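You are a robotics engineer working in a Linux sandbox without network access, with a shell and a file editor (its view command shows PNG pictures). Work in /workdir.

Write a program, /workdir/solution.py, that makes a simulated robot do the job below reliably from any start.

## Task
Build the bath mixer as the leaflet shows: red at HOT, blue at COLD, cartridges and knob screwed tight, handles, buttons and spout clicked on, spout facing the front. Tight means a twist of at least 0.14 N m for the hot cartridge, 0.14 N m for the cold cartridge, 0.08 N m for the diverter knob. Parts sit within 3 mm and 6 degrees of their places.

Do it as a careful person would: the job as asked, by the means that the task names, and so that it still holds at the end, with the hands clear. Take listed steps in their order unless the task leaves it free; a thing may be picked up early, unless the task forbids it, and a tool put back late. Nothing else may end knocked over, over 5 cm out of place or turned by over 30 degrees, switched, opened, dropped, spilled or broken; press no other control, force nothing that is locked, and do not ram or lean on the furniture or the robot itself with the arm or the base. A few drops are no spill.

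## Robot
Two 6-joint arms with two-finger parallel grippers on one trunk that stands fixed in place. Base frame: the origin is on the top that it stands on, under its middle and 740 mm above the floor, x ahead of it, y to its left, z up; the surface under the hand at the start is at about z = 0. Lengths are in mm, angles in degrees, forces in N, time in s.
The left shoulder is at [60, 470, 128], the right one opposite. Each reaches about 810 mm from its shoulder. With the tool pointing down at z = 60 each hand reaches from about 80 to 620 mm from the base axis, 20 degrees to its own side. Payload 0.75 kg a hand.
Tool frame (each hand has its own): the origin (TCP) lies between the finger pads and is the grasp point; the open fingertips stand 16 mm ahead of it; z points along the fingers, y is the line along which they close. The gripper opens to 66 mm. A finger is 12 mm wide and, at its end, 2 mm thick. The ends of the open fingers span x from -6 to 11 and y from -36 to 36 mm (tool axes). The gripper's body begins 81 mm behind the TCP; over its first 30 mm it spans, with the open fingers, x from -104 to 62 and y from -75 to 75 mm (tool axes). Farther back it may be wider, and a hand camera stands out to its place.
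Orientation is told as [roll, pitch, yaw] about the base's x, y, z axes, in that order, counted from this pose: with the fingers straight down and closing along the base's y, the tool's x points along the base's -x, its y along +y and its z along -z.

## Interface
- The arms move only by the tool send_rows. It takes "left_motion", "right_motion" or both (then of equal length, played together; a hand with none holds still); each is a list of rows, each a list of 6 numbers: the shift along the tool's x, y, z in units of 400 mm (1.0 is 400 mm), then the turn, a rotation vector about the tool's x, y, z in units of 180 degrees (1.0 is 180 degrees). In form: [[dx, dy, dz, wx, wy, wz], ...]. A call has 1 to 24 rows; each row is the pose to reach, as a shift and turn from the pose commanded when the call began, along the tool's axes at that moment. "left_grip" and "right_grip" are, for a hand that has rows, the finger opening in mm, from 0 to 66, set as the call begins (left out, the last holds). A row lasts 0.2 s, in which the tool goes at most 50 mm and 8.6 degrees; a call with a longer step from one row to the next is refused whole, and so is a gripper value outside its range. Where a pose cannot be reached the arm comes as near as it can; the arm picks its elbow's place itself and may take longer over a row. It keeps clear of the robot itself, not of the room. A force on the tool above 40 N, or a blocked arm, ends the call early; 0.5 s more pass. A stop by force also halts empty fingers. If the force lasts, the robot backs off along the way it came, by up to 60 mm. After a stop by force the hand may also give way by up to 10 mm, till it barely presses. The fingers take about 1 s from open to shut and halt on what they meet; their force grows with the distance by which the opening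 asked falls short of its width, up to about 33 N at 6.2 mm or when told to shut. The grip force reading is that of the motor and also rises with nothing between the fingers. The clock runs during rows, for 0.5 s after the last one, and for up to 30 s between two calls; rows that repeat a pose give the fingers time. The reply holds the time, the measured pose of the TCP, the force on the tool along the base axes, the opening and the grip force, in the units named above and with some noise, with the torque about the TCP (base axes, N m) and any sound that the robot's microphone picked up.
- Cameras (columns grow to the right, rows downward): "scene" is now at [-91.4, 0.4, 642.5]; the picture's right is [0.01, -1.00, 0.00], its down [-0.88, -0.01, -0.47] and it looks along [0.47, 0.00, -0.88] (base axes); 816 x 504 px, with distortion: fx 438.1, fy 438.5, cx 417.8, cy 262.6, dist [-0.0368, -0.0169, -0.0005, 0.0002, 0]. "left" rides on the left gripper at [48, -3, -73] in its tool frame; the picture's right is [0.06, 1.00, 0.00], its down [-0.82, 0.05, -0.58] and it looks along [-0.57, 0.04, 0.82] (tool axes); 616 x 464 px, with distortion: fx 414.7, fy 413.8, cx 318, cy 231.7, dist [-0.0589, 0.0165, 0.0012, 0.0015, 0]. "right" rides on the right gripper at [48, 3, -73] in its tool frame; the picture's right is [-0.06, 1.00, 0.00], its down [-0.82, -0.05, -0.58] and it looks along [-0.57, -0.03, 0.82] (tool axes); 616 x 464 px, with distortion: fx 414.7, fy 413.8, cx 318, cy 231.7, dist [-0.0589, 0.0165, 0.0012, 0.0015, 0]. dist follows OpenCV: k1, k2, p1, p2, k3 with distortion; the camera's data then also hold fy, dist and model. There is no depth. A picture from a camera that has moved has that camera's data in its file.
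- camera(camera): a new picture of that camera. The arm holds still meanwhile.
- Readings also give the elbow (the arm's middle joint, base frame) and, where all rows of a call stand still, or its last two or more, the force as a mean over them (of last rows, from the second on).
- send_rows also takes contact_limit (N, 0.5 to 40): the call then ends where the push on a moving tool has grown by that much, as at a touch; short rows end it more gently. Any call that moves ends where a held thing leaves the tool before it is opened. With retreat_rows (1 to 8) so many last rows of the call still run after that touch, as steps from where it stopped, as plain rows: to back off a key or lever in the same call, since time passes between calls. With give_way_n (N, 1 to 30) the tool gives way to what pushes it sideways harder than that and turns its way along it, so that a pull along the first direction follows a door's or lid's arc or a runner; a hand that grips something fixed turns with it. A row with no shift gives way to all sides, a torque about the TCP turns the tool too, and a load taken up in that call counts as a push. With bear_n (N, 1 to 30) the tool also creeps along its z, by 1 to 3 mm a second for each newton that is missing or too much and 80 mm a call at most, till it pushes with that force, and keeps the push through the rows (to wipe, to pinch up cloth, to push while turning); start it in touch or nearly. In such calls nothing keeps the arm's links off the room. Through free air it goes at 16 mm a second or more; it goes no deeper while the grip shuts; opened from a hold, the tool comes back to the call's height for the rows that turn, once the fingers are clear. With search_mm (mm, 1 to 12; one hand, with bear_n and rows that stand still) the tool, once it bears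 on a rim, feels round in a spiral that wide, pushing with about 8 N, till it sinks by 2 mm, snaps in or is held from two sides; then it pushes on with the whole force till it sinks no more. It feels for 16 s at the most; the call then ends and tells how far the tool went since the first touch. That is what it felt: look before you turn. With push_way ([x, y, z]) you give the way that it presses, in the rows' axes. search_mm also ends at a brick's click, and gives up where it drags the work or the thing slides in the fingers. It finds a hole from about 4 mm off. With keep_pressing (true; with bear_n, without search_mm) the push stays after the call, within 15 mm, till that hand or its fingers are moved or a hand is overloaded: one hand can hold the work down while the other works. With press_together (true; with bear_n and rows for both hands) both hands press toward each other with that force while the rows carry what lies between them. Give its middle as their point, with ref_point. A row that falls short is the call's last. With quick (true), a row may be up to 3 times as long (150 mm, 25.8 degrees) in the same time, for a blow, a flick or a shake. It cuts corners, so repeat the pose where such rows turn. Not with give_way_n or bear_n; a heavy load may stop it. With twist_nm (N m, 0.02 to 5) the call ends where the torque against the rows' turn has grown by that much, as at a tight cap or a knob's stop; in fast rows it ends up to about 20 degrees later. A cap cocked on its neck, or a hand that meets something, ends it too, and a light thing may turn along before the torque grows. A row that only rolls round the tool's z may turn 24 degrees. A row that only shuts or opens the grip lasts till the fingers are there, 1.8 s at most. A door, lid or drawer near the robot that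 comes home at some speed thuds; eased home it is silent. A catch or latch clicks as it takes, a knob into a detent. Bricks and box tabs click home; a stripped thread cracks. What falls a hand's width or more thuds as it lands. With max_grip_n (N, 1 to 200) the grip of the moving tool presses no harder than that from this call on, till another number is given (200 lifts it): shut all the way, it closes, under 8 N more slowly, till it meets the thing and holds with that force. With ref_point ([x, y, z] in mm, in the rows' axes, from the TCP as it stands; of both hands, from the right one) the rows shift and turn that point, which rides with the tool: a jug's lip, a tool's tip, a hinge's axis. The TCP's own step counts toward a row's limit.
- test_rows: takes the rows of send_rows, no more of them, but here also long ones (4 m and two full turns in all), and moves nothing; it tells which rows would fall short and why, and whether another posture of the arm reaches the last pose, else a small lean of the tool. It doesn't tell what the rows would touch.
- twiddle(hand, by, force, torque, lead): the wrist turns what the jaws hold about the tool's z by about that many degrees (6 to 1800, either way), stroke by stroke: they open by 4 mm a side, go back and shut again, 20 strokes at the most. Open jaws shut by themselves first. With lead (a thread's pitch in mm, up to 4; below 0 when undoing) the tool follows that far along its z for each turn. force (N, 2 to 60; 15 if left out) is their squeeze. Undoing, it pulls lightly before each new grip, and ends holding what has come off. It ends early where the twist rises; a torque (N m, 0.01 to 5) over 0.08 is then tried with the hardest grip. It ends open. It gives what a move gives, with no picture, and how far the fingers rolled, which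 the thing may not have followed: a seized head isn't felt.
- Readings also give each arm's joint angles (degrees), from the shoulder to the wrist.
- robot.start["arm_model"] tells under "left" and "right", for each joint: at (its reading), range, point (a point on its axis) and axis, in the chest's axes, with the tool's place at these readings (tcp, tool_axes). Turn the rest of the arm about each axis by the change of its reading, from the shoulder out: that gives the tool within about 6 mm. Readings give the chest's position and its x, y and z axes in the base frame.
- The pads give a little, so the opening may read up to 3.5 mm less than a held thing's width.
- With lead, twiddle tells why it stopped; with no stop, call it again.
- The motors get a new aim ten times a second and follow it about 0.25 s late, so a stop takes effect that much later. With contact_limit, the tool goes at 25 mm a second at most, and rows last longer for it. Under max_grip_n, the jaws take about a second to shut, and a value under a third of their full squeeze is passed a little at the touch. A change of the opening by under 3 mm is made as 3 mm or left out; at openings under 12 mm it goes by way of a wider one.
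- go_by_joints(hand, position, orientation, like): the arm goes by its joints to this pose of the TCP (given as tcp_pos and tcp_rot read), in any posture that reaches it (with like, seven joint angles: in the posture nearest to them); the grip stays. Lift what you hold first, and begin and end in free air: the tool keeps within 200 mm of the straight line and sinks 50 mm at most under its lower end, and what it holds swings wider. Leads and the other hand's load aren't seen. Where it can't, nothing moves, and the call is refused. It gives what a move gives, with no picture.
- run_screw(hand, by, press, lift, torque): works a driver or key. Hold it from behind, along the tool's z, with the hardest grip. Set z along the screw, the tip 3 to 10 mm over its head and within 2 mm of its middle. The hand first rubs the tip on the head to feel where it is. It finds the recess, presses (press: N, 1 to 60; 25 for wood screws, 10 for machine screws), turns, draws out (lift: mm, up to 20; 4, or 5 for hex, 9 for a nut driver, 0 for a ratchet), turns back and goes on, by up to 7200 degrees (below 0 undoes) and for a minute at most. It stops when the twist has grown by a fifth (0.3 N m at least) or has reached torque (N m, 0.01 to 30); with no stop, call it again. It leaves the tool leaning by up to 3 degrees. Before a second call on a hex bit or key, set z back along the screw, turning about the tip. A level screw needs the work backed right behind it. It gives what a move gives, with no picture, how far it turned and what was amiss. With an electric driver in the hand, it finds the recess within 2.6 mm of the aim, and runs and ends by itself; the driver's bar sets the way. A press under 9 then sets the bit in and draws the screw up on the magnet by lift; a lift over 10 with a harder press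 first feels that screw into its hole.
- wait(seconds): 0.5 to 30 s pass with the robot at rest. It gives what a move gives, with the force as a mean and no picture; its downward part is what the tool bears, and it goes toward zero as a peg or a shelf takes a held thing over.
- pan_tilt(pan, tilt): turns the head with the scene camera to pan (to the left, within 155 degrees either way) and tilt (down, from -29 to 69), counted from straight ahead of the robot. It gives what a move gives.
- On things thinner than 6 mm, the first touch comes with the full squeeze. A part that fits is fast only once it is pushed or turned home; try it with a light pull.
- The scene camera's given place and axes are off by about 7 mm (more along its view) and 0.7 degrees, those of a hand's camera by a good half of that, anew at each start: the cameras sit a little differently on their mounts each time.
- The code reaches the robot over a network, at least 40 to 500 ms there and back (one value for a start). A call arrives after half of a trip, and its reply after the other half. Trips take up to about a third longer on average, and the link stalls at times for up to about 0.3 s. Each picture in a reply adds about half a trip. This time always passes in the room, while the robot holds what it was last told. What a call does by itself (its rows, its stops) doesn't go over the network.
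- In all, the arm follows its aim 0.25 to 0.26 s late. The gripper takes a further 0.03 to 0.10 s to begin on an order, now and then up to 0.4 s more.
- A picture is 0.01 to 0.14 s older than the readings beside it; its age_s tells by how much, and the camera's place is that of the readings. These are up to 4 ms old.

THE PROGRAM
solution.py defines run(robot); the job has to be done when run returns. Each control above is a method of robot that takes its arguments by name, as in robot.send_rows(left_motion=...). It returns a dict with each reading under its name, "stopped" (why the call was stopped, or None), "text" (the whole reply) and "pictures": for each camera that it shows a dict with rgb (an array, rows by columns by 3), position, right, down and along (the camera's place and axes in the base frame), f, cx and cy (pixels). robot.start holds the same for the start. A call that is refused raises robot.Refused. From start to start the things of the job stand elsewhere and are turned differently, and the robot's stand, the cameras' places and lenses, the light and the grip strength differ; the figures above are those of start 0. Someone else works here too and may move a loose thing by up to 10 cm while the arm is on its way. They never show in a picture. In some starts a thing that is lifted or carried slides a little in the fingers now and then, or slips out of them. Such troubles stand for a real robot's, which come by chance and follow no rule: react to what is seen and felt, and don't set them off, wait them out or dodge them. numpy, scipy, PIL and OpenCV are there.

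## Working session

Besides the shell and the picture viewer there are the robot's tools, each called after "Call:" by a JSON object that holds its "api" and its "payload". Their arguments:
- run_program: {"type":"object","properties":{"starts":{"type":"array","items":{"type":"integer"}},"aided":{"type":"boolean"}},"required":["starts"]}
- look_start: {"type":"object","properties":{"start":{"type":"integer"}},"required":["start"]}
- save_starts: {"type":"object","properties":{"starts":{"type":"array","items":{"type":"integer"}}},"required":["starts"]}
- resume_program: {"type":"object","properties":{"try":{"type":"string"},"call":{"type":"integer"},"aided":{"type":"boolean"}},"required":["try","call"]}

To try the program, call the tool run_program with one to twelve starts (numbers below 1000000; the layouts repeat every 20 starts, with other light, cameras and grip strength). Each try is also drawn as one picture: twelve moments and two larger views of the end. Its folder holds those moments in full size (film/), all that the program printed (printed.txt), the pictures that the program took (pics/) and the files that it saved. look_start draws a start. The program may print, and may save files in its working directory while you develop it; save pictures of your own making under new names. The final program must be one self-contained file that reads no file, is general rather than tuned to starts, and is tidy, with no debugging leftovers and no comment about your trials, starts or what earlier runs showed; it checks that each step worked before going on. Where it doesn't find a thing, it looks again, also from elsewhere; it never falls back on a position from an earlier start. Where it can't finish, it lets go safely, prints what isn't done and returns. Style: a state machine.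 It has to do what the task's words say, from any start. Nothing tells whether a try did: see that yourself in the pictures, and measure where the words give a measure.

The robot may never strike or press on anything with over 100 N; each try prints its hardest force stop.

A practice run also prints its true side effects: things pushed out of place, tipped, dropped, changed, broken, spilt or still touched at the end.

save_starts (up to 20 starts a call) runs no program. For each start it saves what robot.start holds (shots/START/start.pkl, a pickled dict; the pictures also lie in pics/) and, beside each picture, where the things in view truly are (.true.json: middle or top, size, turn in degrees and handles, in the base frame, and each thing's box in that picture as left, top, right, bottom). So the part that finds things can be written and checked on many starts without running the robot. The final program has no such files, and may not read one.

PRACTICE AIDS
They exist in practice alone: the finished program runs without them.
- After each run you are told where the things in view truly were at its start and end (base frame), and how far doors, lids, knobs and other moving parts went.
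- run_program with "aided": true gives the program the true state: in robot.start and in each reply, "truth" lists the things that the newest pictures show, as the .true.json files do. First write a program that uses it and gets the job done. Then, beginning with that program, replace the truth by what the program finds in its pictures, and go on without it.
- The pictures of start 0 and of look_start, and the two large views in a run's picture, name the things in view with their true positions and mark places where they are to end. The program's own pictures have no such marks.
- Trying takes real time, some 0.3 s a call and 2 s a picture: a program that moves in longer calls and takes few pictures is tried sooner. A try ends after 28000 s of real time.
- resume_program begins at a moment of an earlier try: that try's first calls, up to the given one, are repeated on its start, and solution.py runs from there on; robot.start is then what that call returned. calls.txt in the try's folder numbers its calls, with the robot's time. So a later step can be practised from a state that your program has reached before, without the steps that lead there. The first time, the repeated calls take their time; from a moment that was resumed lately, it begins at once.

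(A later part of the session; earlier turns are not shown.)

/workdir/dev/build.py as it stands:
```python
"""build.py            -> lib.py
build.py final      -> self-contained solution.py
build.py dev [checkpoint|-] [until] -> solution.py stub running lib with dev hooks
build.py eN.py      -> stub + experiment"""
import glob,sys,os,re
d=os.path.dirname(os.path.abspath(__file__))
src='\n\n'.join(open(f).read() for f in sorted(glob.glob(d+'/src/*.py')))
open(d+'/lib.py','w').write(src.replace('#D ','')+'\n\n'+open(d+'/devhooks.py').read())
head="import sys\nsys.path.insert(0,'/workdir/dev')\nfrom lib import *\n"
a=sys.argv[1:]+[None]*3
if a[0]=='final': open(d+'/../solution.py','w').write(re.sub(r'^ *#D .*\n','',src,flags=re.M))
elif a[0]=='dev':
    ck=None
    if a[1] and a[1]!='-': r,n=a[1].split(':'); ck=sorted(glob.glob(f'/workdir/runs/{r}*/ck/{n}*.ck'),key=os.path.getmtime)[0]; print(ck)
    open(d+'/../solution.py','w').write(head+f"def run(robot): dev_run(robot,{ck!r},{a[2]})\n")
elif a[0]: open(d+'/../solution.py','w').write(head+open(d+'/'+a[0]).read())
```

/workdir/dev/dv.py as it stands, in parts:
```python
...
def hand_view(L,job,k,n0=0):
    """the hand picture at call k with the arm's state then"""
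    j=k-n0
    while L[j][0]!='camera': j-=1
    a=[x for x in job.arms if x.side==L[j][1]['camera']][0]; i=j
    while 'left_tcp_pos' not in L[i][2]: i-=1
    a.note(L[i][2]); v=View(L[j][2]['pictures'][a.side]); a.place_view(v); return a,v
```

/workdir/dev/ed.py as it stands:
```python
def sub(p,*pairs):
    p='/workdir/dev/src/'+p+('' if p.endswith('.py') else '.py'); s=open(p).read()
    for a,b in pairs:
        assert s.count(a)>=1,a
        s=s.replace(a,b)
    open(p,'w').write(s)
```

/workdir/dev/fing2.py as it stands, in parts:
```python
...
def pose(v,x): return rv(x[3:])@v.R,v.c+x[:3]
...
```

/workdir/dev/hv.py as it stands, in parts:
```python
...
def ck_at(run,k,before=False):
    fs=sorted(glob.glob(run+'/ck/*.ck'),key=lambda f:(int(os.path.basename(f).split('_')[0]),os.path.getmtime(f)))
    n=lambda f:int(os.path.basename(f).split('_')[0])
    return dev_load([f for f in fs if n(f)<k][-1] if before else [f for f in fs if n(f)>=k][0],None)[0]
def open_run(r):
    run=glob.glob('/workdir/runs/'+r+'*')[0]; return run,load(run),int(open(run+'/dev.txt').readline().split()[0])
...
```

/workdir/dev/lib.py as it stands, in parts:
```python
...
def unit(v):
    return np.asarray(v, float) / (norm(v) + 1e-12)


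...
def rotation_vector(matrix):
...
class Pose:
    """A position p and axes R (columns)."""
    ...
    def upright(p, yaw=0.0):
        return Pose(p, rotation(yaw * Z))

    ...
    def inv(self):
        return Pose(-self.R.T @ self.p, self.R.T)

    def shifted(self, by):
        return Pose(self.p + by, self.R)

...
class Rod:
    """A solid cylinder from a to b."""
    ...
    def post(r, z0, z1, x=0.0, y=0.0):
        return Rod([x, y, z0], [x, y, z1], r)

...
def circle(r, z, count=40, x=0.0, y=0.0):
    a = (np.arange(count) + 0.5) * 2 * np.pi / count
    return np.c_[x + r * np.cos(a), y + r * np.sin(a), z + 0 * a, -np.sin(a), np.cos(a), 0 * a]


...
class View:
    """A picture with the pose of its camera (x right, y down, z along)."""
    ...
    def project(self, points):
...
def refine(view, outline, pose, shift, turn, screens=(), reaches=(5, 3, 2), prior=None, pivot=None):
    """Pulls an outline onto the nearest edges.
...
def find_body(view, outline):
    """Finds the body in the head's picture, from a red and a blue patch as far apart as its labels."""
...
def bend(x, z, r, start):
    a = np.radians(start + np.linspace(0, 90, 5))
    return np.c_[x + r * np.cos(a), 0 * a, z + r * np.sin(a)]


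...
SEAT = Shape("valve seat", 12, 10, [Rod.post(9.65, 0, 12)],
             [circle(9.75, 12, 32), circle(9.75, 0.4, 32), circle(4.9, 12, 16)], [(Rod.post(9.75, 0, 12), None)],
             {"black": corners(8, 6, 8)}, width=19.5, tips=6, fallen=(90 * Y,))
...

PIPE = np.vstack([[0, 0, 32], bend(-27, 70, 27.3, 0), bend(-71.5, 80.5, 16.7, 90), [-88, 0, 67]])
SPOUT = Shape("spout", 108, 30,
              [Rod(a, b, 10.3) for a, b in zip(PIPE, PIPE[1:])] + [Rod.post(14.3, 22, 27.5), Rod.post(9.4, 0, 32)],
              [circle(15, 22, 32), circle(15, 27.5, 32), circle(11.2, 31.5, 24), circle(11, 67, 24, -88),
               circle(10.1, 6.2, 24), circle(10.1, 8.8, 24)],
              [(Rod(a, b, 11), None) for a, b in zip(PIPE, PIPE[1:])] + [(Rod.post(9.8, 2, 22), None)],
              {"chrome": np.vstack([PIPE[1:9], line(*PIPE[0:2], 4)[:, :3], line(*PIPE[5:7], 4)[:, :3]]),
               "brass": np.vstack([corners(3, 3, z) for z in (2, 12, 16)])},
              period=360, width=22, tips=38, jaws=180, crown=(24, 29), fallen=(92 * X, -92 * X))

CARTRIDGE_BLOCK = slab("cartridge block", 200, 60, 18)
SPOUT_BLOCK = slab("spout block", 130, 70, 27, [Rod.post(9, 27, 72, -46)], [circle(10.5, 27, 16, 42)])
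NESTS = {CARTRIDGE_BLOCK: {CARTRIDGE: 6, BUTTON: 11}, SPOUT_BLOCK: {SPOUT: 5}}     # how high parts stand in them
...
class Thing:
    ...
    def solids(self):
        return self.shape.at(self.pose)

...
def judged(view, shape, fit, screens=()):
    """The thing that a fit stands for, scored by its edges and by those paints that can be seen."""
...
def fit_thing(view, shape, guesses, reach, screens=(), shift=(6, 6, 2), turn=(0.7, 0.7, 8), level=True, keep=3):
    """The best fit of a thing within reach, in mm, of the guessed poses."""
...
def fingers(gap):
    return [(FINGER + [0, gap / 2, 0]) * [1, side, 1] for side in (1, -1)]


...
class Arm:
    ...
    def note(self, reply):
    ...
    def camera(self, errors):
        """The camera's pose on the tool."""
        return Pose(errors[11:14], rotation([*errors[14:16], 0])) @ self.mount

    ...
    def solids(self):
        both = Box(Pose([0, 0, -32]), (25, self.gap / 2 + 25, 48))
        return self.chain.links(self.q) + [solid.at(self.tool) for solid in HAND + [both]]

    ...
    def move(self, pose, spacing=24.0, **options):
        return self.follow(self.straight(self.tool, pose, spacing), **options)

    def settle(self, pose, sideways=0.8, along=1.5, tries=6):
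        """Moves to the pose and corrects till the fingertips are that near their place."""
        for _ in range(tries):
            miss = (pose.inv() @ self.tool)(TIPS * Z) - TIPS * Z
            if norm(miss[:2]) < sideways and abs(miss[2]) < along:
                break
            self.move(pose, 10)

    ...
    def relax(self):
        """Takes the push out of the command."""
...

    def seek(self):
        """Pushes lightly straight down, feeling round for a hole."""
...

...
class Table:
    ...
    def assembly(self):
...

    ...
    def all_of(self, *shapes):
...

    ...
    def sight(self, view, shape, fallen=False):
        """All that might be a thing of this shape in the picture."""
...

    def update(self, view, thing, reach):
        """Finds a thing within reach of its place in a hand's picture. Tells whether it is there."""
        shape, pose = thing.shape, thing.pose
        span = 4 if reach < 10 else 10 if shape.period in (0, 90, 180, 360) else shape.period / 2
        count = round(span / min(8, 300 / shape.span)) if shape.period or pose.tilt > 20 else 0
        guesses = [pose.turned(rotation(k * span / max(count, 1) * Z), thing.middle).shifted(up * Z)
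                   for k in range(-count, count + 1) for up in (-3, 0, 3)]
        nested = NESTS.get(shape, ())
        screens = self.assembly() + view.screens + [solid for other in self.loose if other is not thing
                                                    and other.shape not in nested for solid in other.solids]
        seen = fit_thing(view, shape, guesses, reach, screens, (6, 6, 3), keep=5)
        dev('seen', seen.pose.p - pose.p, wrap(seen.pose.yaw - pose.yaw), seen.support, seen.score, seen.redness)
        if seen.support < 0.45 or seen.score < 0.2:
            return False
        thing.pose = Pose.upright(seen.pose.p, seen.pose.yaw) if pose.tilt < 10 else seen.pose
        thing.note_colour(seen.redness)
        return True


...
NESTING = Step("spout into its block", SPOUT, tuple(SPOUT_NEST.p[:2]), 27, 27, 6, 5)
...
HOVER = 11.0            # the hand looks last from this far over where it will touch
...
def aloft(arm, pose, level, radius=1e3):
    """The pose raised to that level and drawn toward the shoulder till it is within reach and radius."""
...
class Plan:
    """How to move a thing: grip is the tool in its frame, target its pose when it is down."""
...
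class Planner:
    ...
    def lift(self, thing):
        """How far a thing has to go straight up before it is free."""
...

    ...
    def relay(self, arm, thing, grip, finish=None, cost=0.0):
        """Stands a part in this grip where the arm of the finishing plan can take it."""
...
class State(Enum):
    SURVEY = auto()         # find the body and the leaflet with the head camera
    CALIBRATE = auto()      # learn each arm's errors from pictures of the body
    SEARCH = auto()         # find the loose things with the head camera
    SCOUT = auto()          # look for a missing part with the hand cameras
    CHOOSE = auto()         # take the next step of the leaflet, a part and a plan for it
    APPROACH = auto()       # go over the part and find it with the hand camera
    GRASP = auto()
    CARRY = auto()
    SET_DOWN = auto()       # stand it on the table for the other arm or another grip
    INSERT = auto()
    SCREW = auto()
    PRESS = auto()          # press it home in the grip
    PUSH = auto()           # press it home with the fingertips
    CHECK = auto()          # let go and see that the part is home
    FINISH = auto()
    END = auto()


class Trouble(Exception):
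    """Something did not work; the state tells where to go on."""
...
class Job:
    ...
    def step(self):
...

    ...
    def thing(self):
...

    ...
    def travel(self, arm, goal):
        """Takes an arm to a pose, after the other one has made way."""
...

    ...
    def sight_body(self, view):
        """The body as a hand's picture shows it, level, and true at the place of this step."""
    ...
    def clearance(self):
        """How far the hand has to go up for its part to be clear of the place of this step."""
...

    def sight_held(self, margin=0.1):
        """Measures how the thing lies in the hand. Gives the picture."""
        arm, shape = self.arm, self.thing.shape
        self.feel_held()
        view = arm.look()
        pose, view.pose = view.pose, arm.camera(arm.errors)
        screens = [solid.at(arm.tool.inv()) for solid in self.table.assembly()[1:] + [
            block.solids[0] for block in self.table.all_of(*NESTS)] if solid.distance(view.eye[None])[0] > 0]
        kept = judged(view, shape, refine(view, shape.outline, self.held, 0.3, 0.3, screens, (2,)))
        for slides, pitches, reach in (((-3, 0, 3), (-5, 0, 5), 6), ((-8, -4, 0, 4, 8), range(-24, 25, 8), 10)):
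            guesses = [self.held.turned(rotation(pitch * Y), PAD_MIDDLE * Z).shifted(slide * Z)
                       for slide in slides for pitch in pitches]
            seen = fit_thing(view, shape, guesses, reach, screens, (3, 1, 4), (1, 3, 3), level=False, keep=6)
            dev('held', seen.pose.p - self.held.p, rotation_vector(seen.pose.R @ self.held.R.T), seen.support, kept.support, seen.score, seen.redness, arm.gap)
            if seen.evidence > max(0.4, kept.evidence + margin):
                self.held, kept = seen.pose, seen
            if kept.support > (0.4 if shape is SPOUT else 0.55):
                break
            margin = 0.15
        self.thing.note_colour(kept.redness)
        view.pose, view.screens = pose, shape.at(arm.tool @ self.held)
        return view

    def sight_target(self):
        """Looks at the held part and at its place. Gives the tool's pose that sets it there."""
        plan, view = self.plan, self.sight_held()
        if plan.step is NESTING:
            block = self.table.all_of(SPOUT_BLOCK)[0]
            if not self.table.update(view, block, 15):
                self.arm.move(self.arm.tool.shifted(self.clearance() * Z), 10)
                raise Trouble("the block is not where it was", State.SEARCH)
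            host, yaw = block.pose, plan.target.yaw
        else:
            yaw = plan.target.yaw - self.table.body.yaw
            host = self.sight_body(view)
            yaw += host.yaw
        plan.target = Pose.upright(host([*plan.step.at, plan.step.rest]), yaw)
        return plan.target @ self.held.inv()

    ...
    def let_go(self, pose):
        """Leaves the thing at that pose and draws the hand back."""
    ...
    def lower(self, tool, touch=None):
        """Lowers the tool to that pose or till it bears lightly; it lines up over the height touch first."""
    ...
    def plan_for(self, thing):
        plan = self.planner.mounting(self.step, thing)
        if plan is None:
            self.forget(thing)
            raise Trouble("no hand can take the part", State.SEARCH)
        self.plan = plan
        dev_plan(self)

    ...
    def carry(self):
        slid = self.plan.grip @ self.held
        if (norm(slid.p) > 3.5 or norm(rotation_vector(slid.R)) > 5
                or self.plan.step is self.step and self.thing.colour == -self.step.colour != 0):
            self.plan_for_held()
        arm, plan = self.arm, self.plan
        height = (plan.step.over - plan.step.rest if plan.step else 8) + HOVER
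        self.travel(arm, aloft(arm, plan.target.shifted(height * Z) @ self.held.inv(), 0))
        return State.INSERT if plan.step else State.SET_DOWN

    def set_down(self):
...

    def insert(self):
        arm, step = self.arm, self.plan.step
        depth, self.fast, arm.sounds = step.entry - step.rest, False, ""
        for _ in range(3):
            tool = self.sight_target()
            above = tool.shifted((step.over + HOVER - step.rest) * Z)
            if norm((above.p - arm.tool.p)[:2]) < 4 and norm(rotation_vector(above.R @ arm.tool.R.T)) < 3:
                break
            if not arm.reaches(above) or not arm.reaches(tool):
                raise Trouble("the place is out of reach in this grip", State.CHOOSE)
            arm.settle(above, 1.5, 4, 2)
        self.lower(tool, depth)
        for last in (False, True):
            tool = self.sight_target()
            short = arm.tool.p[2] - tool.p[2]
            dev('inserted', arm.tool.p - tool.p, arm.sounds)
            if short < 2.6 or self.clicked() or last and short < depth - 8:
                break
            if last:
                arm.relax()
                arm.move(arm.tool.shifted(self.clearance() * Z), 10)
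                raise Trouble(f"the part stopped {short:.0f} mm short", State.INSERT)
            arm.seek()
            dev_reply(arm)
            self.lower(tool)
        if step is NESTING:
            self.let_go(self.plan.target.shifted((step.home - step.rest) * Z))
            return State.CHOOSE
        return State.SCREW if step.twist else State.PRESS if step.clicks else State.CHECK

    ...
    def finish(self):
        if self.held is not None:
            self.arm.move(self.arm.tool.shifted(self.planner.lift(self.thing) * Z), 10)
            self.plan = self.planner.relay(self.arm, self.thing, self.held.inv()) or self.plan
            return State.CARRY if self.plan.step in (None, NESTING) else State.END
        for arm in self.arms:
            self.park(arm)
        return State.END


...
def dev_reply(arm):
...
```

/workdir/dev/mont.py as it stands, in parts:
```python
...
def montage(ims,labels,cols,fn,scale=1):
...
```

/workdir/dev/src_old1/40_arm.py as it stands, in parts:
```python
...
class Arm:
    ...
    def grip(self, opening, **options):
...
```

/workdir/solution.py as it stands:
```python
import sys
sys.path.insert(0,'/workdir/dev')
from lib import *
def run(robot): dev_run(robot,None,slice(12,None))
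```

```bash
cd /workdir/dev; cat > p1.py <<'E'
from ed import sub
sub('35_parts',
("PIPE = np.vstack([[0, 0, 32], bend(-27, 70, 27.3, 0), bend(-71.5, 80.5, 16.7, 90), [-88, 0, 67]])",
 "PIPE = np.vstack([[0, 0, 34.5], bend(-26.3, 70.7, 26.6, 0), bend(-70.8, 82.8, 14.4, 90), [-85, 0, 67]])"),
("[Rod.post(14.3, 22, 27.5), Rod.post(9.4, 0, 32)]","[Rod.post(14.5, 22, 30.5), Rod.post(9.4, 0, 35)]"),
("circle(15, 27.5, 32), circle(11.2, 31.5, 24), circle(11, 67, 24, -88)","circle(15, 30.5, 32), circle(11.2, 34.6, 24), circle(11, 67, 24, -85)"),
("tips=38, jaws=180, crown=(24, 29)","tips=40, jaws=180, crown=(24, 33)"),
("[circle(10.5, 27, 16, 42)]","[circle(10.5, 27, 32, 42)]"))
sub('50_table',
("""    def update(self, view, thing, reach):""","""    def update(self, view, thing, reach, least=0.45):"""),
("if seen.support < 0.45 or seen.score < 0.2:","if seen.support < least or seen.score < 0.4 * least:"))
sub('70_job',
("""    INSERT = auto()
""","""    NEST = auto()           # stand the spout in its block
    INSERT = auto()
"""),
("""        for slides, pitches, reach in (((-3, 0, 3), (-5, 0, 5), 6), ((-8, -4, 0, 4, 8), range(-24, 25, 8), 10)):
""","""        searches = (((-3, 0, 3), (-5, 0, 5), 6), ((-8, -4, 0, 4, 8), range(-24, 25, 8), 10))
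        for slides, pitches, reach in (((0,), (0,), 4),) if shape is SPOUT else searches:
"""),
("""            seen = fit_thing(view, shape, guesses, reach, screens, (3, 1, 4), (1, 3, 3), level=False, keep=6)
""","""            slack = ((2, 1, 2), (0.5, 1, 1)) if shape is SPOUT else ((3, 1, 4), (1, 3, 3))
            seen = fit_thing(view, shape, guesses, reach, screens, *slack, level=False, keep=6)
"""),
("if kept.support > (0.4 if shape is SPOUT else 0.55):","if kept.support > 0.55:"),
("""        plan, view = self.plan, self.sight_held()
        if plan.step is NESTING:
            block = self.table.all_of(SPOUT_BLOCK)[0]
            if not self.table.update(view, block, 15):
                self.arm.move(self.arm.tool.shifted(self.clearance() * Z), 10)
                raise Trouble("the block is not where it was", State.SEARCH)
            host, yaw = block.pose, plan.target.yaw
        else:
            yaw = plan.target.yaw - self.table.body.yaw
            host = self.sight_body(view)
            yaw += host.yaw
        plan.target = Pose.upright(host([*plan.step.at, plan.step.rest]), yaw)
""","""        plan = self.plan
        yaw = plan.target.yaw - self.table.body.yaw
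        body = self.sight_body(self.sight_held())
        plan.target = body @ Pose.upright([*plan.step.at, plan.step.rest], yaw)
"""),
("""        height = (plan.step.over - plan.step.rest if plan.step else 8) + HOVER
        self.travel(arm, aloft(arm, plan.target.shifted(height * Z) @ self.held.inv(), 0))
        return State.INSERT if plan.step else State.SET_DOWN
""","""        step = plan.step
        height = step.over - step.rest + HOVER if step else self.planner.lift(Thing(self.thing.shape, plan.target)) + 7
        self.travel(arm, aloft(arm, plan.target.shifted(height * Z) @ self.held.inv(), 0))
        return State.NEST if step is NESTING else State.INSERT if step else State.SET_DOWN
"""),
("""    def insert(self):
""","""    def nest(self):
        arm, block = self.arm, self.table.all_of(SPOUT_BLOCK)[0]
        depth, yaw = NESTING.entry - NESTING.rest, self.plan.target.yaw - block.pose.yaw
        # Past the hole, the camera sees it between the fingers.
        arm.move(aloft(arm, arm.tool.shifted(10 * Z + 26 * unit(arm.tool.R[:, 0] * [1, 1, 0])), 0), 12)
        if not self.table.update(self.sight_held(), block, 15, 0.3):
            raise Trouble("the block is not where it was", State.SEARCH)
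        target = block.pose @ Pose.upright([*NESTING.at, NESTING.rest], yaw)
        tool = target @ self.held.inv()
        above = tool.shifted((depth + HOVER) * Z)
        arm.settle(above, 1.5, 4, 2)
        self.lower(tool, depth)
        if arm.tool.p[2] - tool.p[2] > 6:
            arm.seek()
            #D dev_reply(arm)
            self.lower(tool)
        if arm.tool.p[2] - tool.p[2] > 8:
            arm.relax()
            arm.move(above, 10)
            raise Trouble("the spout does not go into its block", State.NEST)
        self.let_go(target.shifted((NESTING.home - NESTING.rest) * Z))
        return State.CHOOSE

    def insert(self):
"""),
("""        if step is NESTING:
            self.let_go(self.plan.target.shifted((step.home - step.rest) * Z))
            return State.CHOOSE
""",""),
("""            self.plan = self.planner.relay(self.arm, self.thing, self.held.inv()) or self.plan
            return State.CARRY if self.plan.step in (None, NESTING) else State.END
""","""            self.plan = Plan(self.arm, self.thing, self.held.inv(), self.thing.pose, 0)     # back where it was
            return State.CARRY
"""))
E
python3 p1.py; python3 build.py dev - "slice(12,None)"; cat > t29.py <<'E'
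from hv import *
for r,k in (('026_start1',38),('026_start5',33),('026_start7',38)):
    run,L,n0=open_run(r); job=ck_at(run,k,True); j2=ck_at(run,k); a,v=hand_view(L,job,k-0,n0)
    j=k-2-n0; a.note(L[j][2]); held=a.tool.inv()@job.thing.pose; held.p[1]=job.plan.grip.inv().p[1]
    a,v=hand_view(L,job,k,n0); v.pose=a.camera(a.errors)
    kept=judged(v,SPOUT,refine(v,SPOUT.outline,held,.3,.3,(),(2,)))
    s=fit_thing(v,SPOUT,[held],4,(),(2,1,2),(.5,1,1),level=False,keep=6); print(r,kept.support,s.support,s.pose.p-held.p,rotation_vector(s.pose.R@held.R.T))
E
python3 t29.py
```

```text
026_start1 0.17045454545454544 0.2932551319648094 [-0.61  0.34  0.57] [-0.03  0.5  -0.11]
026_start5 0.1567398119122257 0.24653312788906004 [0.22 0.22 0.25] [ 0.04 -0.12  0.1 ]
026_start7 0.23272727272727267 0.21818181818181817 [-0.51  0.26 -0.62] [-0.05 -0.24 -0.1 ]
```

Call:
{"api": "run_program", "payload": {"starts": [1,5,7]}}

```text
start 1: the program ran to its end; ended at 199 s after 85 calls; force stops 0; side effects: none; picture: runs/027_start1/film.png
truly, at the start (base frame, mm): valve seat middle [469.0, 150.0, 6.0], turned 105.0 degrees; valve shroud middle [526.0, 240.0, 14.0], turned -83.0 degrees; valve seat middle [264.0, 302.0, 6.0], turned -25.0 degrees; valve shroud middle [213.0, 92.0, 14.0], turned -138.0 degrees; spout collar middle [220.0, -194.0, 6.0], turned 45.0 degrees; hot cartridge middle [399.0, 348.0, 35.0], turned -89.0 degrees; hot cross handle middle [134.0, 287.0, 14.0], turned -127.0 degrees; hot index button middle [401.0, 243.0, 20.0], turned -89.0 degrees; cold cartridge middle [400.0, 293.0, 35.0], turned -89.0 degrees; cold cross handle middle [252.0, 203.0, 14.0], turned -86.0 degrees; cold index button middle [402.0, 198.0, 20.0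], turned -89.0 degrees; bath spout middle [400.0, -443.0, 13.0], turned 38.0 degrees; diverter knob middle [105.0, -347.0, 15.0], turned -180.0 degrees; bath mixer body middle [370.0, -50.0, 42.0], turned -90.0 degrees; cartridge block middle [400.0, 273.0, 9.0], turned -89.0 degrees; spout block middle [428.0, -320.0, 36.0], turned -90.0 degrees
truly, at the end (base frame, mm): valve seat middle [469.0, 150.0, 6.0], turned 105.0 degrees; valve shroud middle [526.0, 240.0, 14.0], turned -83.0 degrees; valve seat middle [264.0, 302.0, 6.0], turned -25.0 degrees; valve shroud middle [213.0, 92.0, 14.0], turned -138.0 degrees; spout collar middle [220.0, -194.0, 6.0], turned 45.0 degrees; hot cartridge middle [399.0, 348.0, 35.0], turned -89.0 degrees; hot cross handle middle [134.0, 287.0, 14.0], turned -127.0 degrees; hot index button middle [401.0, 243.0, 20.0], turned -89.0 degrees; cold cartridge middle [400.0, 293.0, 35.0], turned -89.0 degrees; cold cross handle middle [252.0, 203.0, 14.0], turned -86.0 degrees; cold index button middle [402.0, 198.0, 20.0], turned -89.0 degrees; bath spout middle [316.0, -50.0, 123.0], turned -89.0 degrees; diverter knob middle [105.0, -347.0, 15.0], turned -180.0 degrees
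spout: mounted
The mixer is built.

start 5: the program ran to its end; ended at 192 s after 86 calls; force stops 0; side effects: none; picture: runs/027_start5/film.png
truly, at the start (base frame, mm): valve seat middle [216.0, 538.0, 6.0], turned -104.0 degrees; valve shroud middle [462.0, 153.0, 14.0], turned -114.0 degrees; valve seat middle [170.0, 149.0, 6.0], turned -88.0 degrees; valve shroud middle [107.0, 94.0, 14.0], turned -59.0 degrees; spout collar middle [313.0, -304.0, 6.0], turned 62.0 degrees; hot cartridge middle [371.0, 486.0, 35.0], turned -91.0 degrees; hot cross handle middle [288.0, 329.0, 14.0], turned -83.0 degrees; hot index button middle [368.0, 381.0, 20.0], turned -91.0 degrees; cold cartridge middle [369.0, 431.0, 35.0], turned -91.0 degrees; cold cross handle middle [76.0, 228.0, 14.0], turned -110.0 degrees; cold index button middle [367.0, 336.0, 20.0], turned -91.0 degrees; bath spout middle [448.0, -222.0, 13.0], turned 94.0 degrees; diverter knob middle [164.0, -221.0, 15.0], turned 95.0 degrees; cartridge block middle [369.0, 411.0, 9.0], turned -91.0 degrees; spout block middle [403.0, -172.0, 36.0], turned -69.0 degrees; bath mixer body middle [320.0, 50.0, 42.0], turned -90.0 degrees
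truly, at the end (base frame, mm): valve seat middle [216.0, 538.0, 6.0], turned -104.0 degrees; valve shroud middle [462.0, 153.0, 14.0], turned -114.0 degrees; valve seat middle [170.0, 149.0, 6.0], turned -88.0 degrees; valve shroud middle [107.0, 94.0, 14.0], turned -59.0 degrees; spout collar middle [313.0, -304.0, 6.0], turned 62.0 degrees; hot cartridge middle [371.0, 486.0, 35.0], turned -91.0 degrees; hot cross handle middle [288.0, 329.0, 14.0], turned -83.0 degrees; hot index button middle [368.0, 381.0, 20.0], turned -91.0 degrees; cold cartridge middle [369.0, 431.0, 35.0], turned -91.0 degrees; cold cross handle middle [76.0, 228.0, 14.0], turned -110.0 degrees; cold index button middle [367.0, 336.0, 20.0], turned -91.0 degrees; bath spout middle [266.0, 49.0, 123.0], turned -89.0 degrees; diverter knob middle [164.0, -221.0, 15.0], turned 95.0 degrees; cartridge block middle [369.0, 411.0, 9.0], turned -91.0 degrees
spout: mounted
The mixer is built.

start 7: the program ran to its end; ended at 161 s after 88 calls; force stops 0; side effects: none; picture: runs/027_start7/film.png
truly, at the start (base frame, mm): valve seat middle [552.0, 124.0, 6.0], turned -89.0 degrees; valve shroud middle [309.0, 417.0, 14.0], turned 33.0 degrees; valve seat middle [527.0, 36.0, 6.0], turned -171.0 degrees; valve shroud middle [200.0, -248.0, 14.0], turned -23.0 degrees; spout collar middle [229.0, -28.0, 6.0], turned -65.0 degrees; hot cartridge middle [409.0, 269.0, 35.0], turned -92.0 degrees; hot cross handle middle [304.0, 229.0, 14.0], turned -81.0 degrees; hot index button middle [405.0, 164.0, 20.0], turned -92.0 degrees; cold cartridge middle [407.0, 214.0, 35.0], turned -92.0 degrees; cold cross handle middle [141.0, 64.0, 14.0], turned 108.0 degrees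; cold index button middle [403.0, 119.0, 20.0], turned -92.0 degrees; bath spout middle [458.0, -449.0, 13.0], turned 48.0 degrees; diverter knob middle [331.0, -316.0, 15.0], turned -154.0 degrees; bath mixer body middle [370.0, -100.0, 42.0], turned -90.0 degrees; cartridge block middle [406.0, 194.0, 9.0], turned -92.0 degrees; spout block middle [458.0, -376.0, 36.0], turned -122.0 degrees
truly, at the end (base frame, mm): valve seat middle [552.0, 124.0, 6.0], turned -89.0 degrees; valve shroud middle [309.0, 417.0, 14.0], turned 33.0 degrees; valve seat middle [527.0, 36.0, 6.0], turned -171.0 degrees; valve shroud middle [200.0, -248.0, 14.0], turned -23.0 degrees; spout collar middle [229.0, -28.0, 6.0], turned -65.0 degrees; hot cartridge middle [409.0, 269.0, 35.0], turned -92.0 degrees; hot cross handle middle [304.0, 229.0, 14.0], turned -81.0 degrees; hot index button middle [405.0, 164.0, 20.0], turned -92.0 degrees; cold cartridge middle [407.0, 214.0, 35.0], turned -92.0 degrees; cold cross handle middle [141.0, 64.0, 14.0], turned 108.0 degrees; cold index button middle [403.0, 119.0, 20.0], turned -92.0 degrees; bath spout middle [316.0, -100.0, 123.0], turned -89.0 degrees; diverter knob middle [331.0, -316.0, 15.0], turned -154.0 degrees
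spout: mounted
The mixer is built.
```

```bash
cd /workdir/dev; grep table ../runs/024_start25/dev.txt | grep -o "sea[0-9]*([^)]*)" | sort | uniq -c; cat > t30.py <<'E'
from hv import *
run,L,n0=open_run('024_start25'); job=ck_at(run,81); T=job.table; T.spilt=True
ims=[]
for k in (81,87,89,91):
    j=k
    while L[j][0]!='camera': j-=1
    v=View(L[j][2]['pictures']['scene']); v.screens=[s for a in job.arms for s in a.solids()]; fit=find_body(v,T.assembly_outline); v.pose=v.pose.shifted(T.body.p-fit.pose.p)
    im=v.rgb.copy()
    for f in (False,True):
        for t in T.sight(v,SEAT,f):
            if t.score>.22: print(k,f,t.pose.p,round(t.score,2),round(t.support,2)); u=v.project(t.middle).astype(int); cv2.circle(im,tuple(int(x) for x in u),14,(255,0,255),1)
    ims.append(im)
montage(ims,range(4),2,'/workdir/pics/a.png',.8)
E
python3 t30.py
```

```text
      1 sea30(156,-430)
      1 sea31(392,90,T90)
      1 sea33(157,426)
      1 sea33(392,190,T90)
      1 sea36(106,376)
      1 sea41(29,373)
      1 sea47(122,393,T90)
      1 sea50(106,-381,T90)
      1 sea50(147,418,T90)
      1 sea66(147,-422,T90)
      1 sea75(176,147)
      1 sea76(222,536)
81 True [255.24 -88.52  31.8 ] 0.23 0.44
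81 True [340.63  72.52  31.54] 0.26 0.26
81 True [345.52  16.64  31.61] 0.57 0.57
87 True [233.79 142.63  31.6 ] 0.24 0.33
87 True [233.75 145.03  31.55] 0.27 0.36
87 True [341.74  14.2   31.71] 0.61 0.62
89 True [254.83 144.11  31.74] 0.26 0.34
89 True [251.66 -88.02  31.61] 0.26 0.49
89 True [324.94 178.88  31.65] 0.53 0.57
89 True [233.05  33.28  31.69] 0.23 0.31
89 True [341.73  16.38  31.76] 0.67 0.67
91 True [251.54 -87.94  31.6 ] 0.26 0.48
91 True [339.23 110.81  31.37] 0.24 0.25
91 True [324.82 178.85  31.64] 0.58 0.61
91 True [340.35  72.3   31.61] 0.26 0.26
91 True [341.77  16.39  31.77] 0.67 0.67
```

View /workdir/pics/a.png

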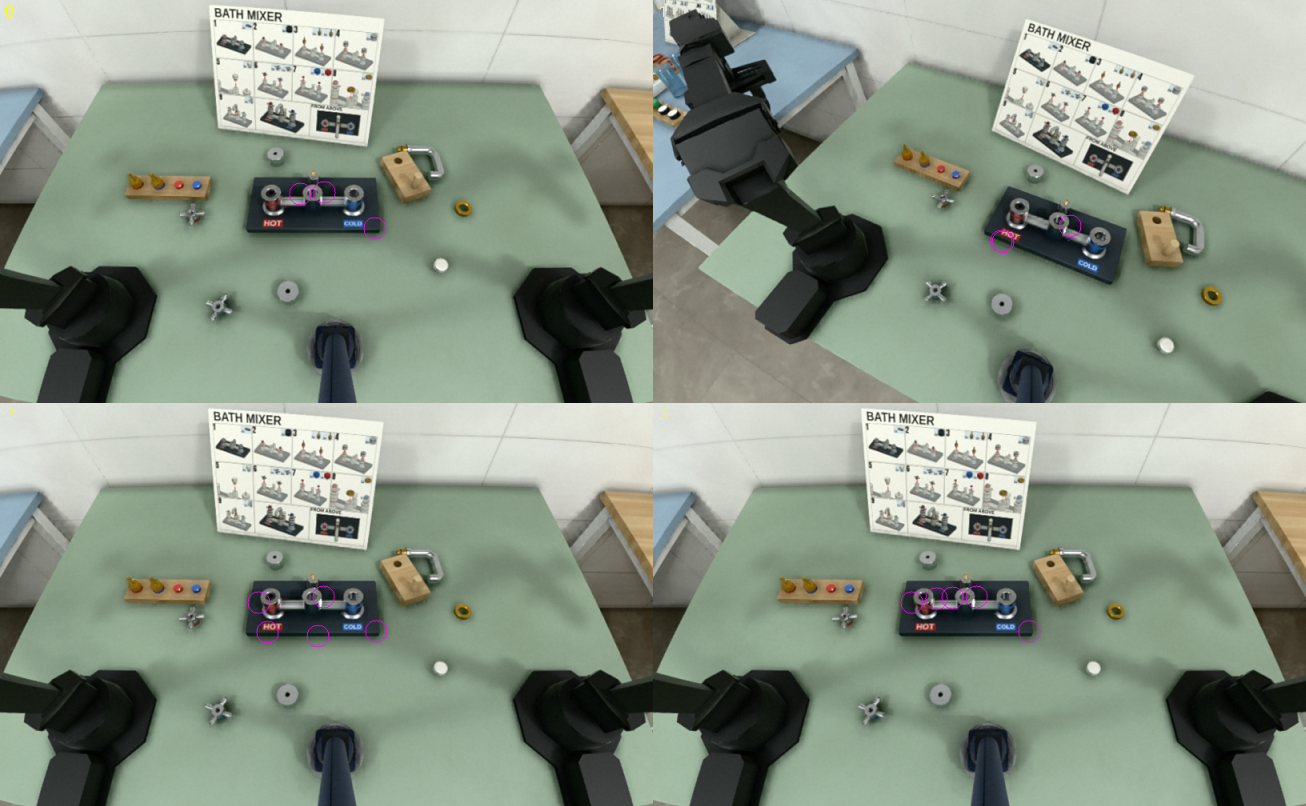

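```bash
cd /workdir/dev; cat > p1.py <<'E'
from ed import sub
sub('50_table',
("""                      for solid in other.solids] + self.assembly()[1:]
""","""                      for solid in other.solids] + self.assembly()[1:] + self.fixtures
"""))
sub('70_job',
("""        thing.pose = self.plan.target = seen.pose
""","""        thing.pose = self.plan.target = seen.pose
        thing.moves += 1
"""))
E
python3 p1.py; python3 build.py dev
```

```text
(no output)
```

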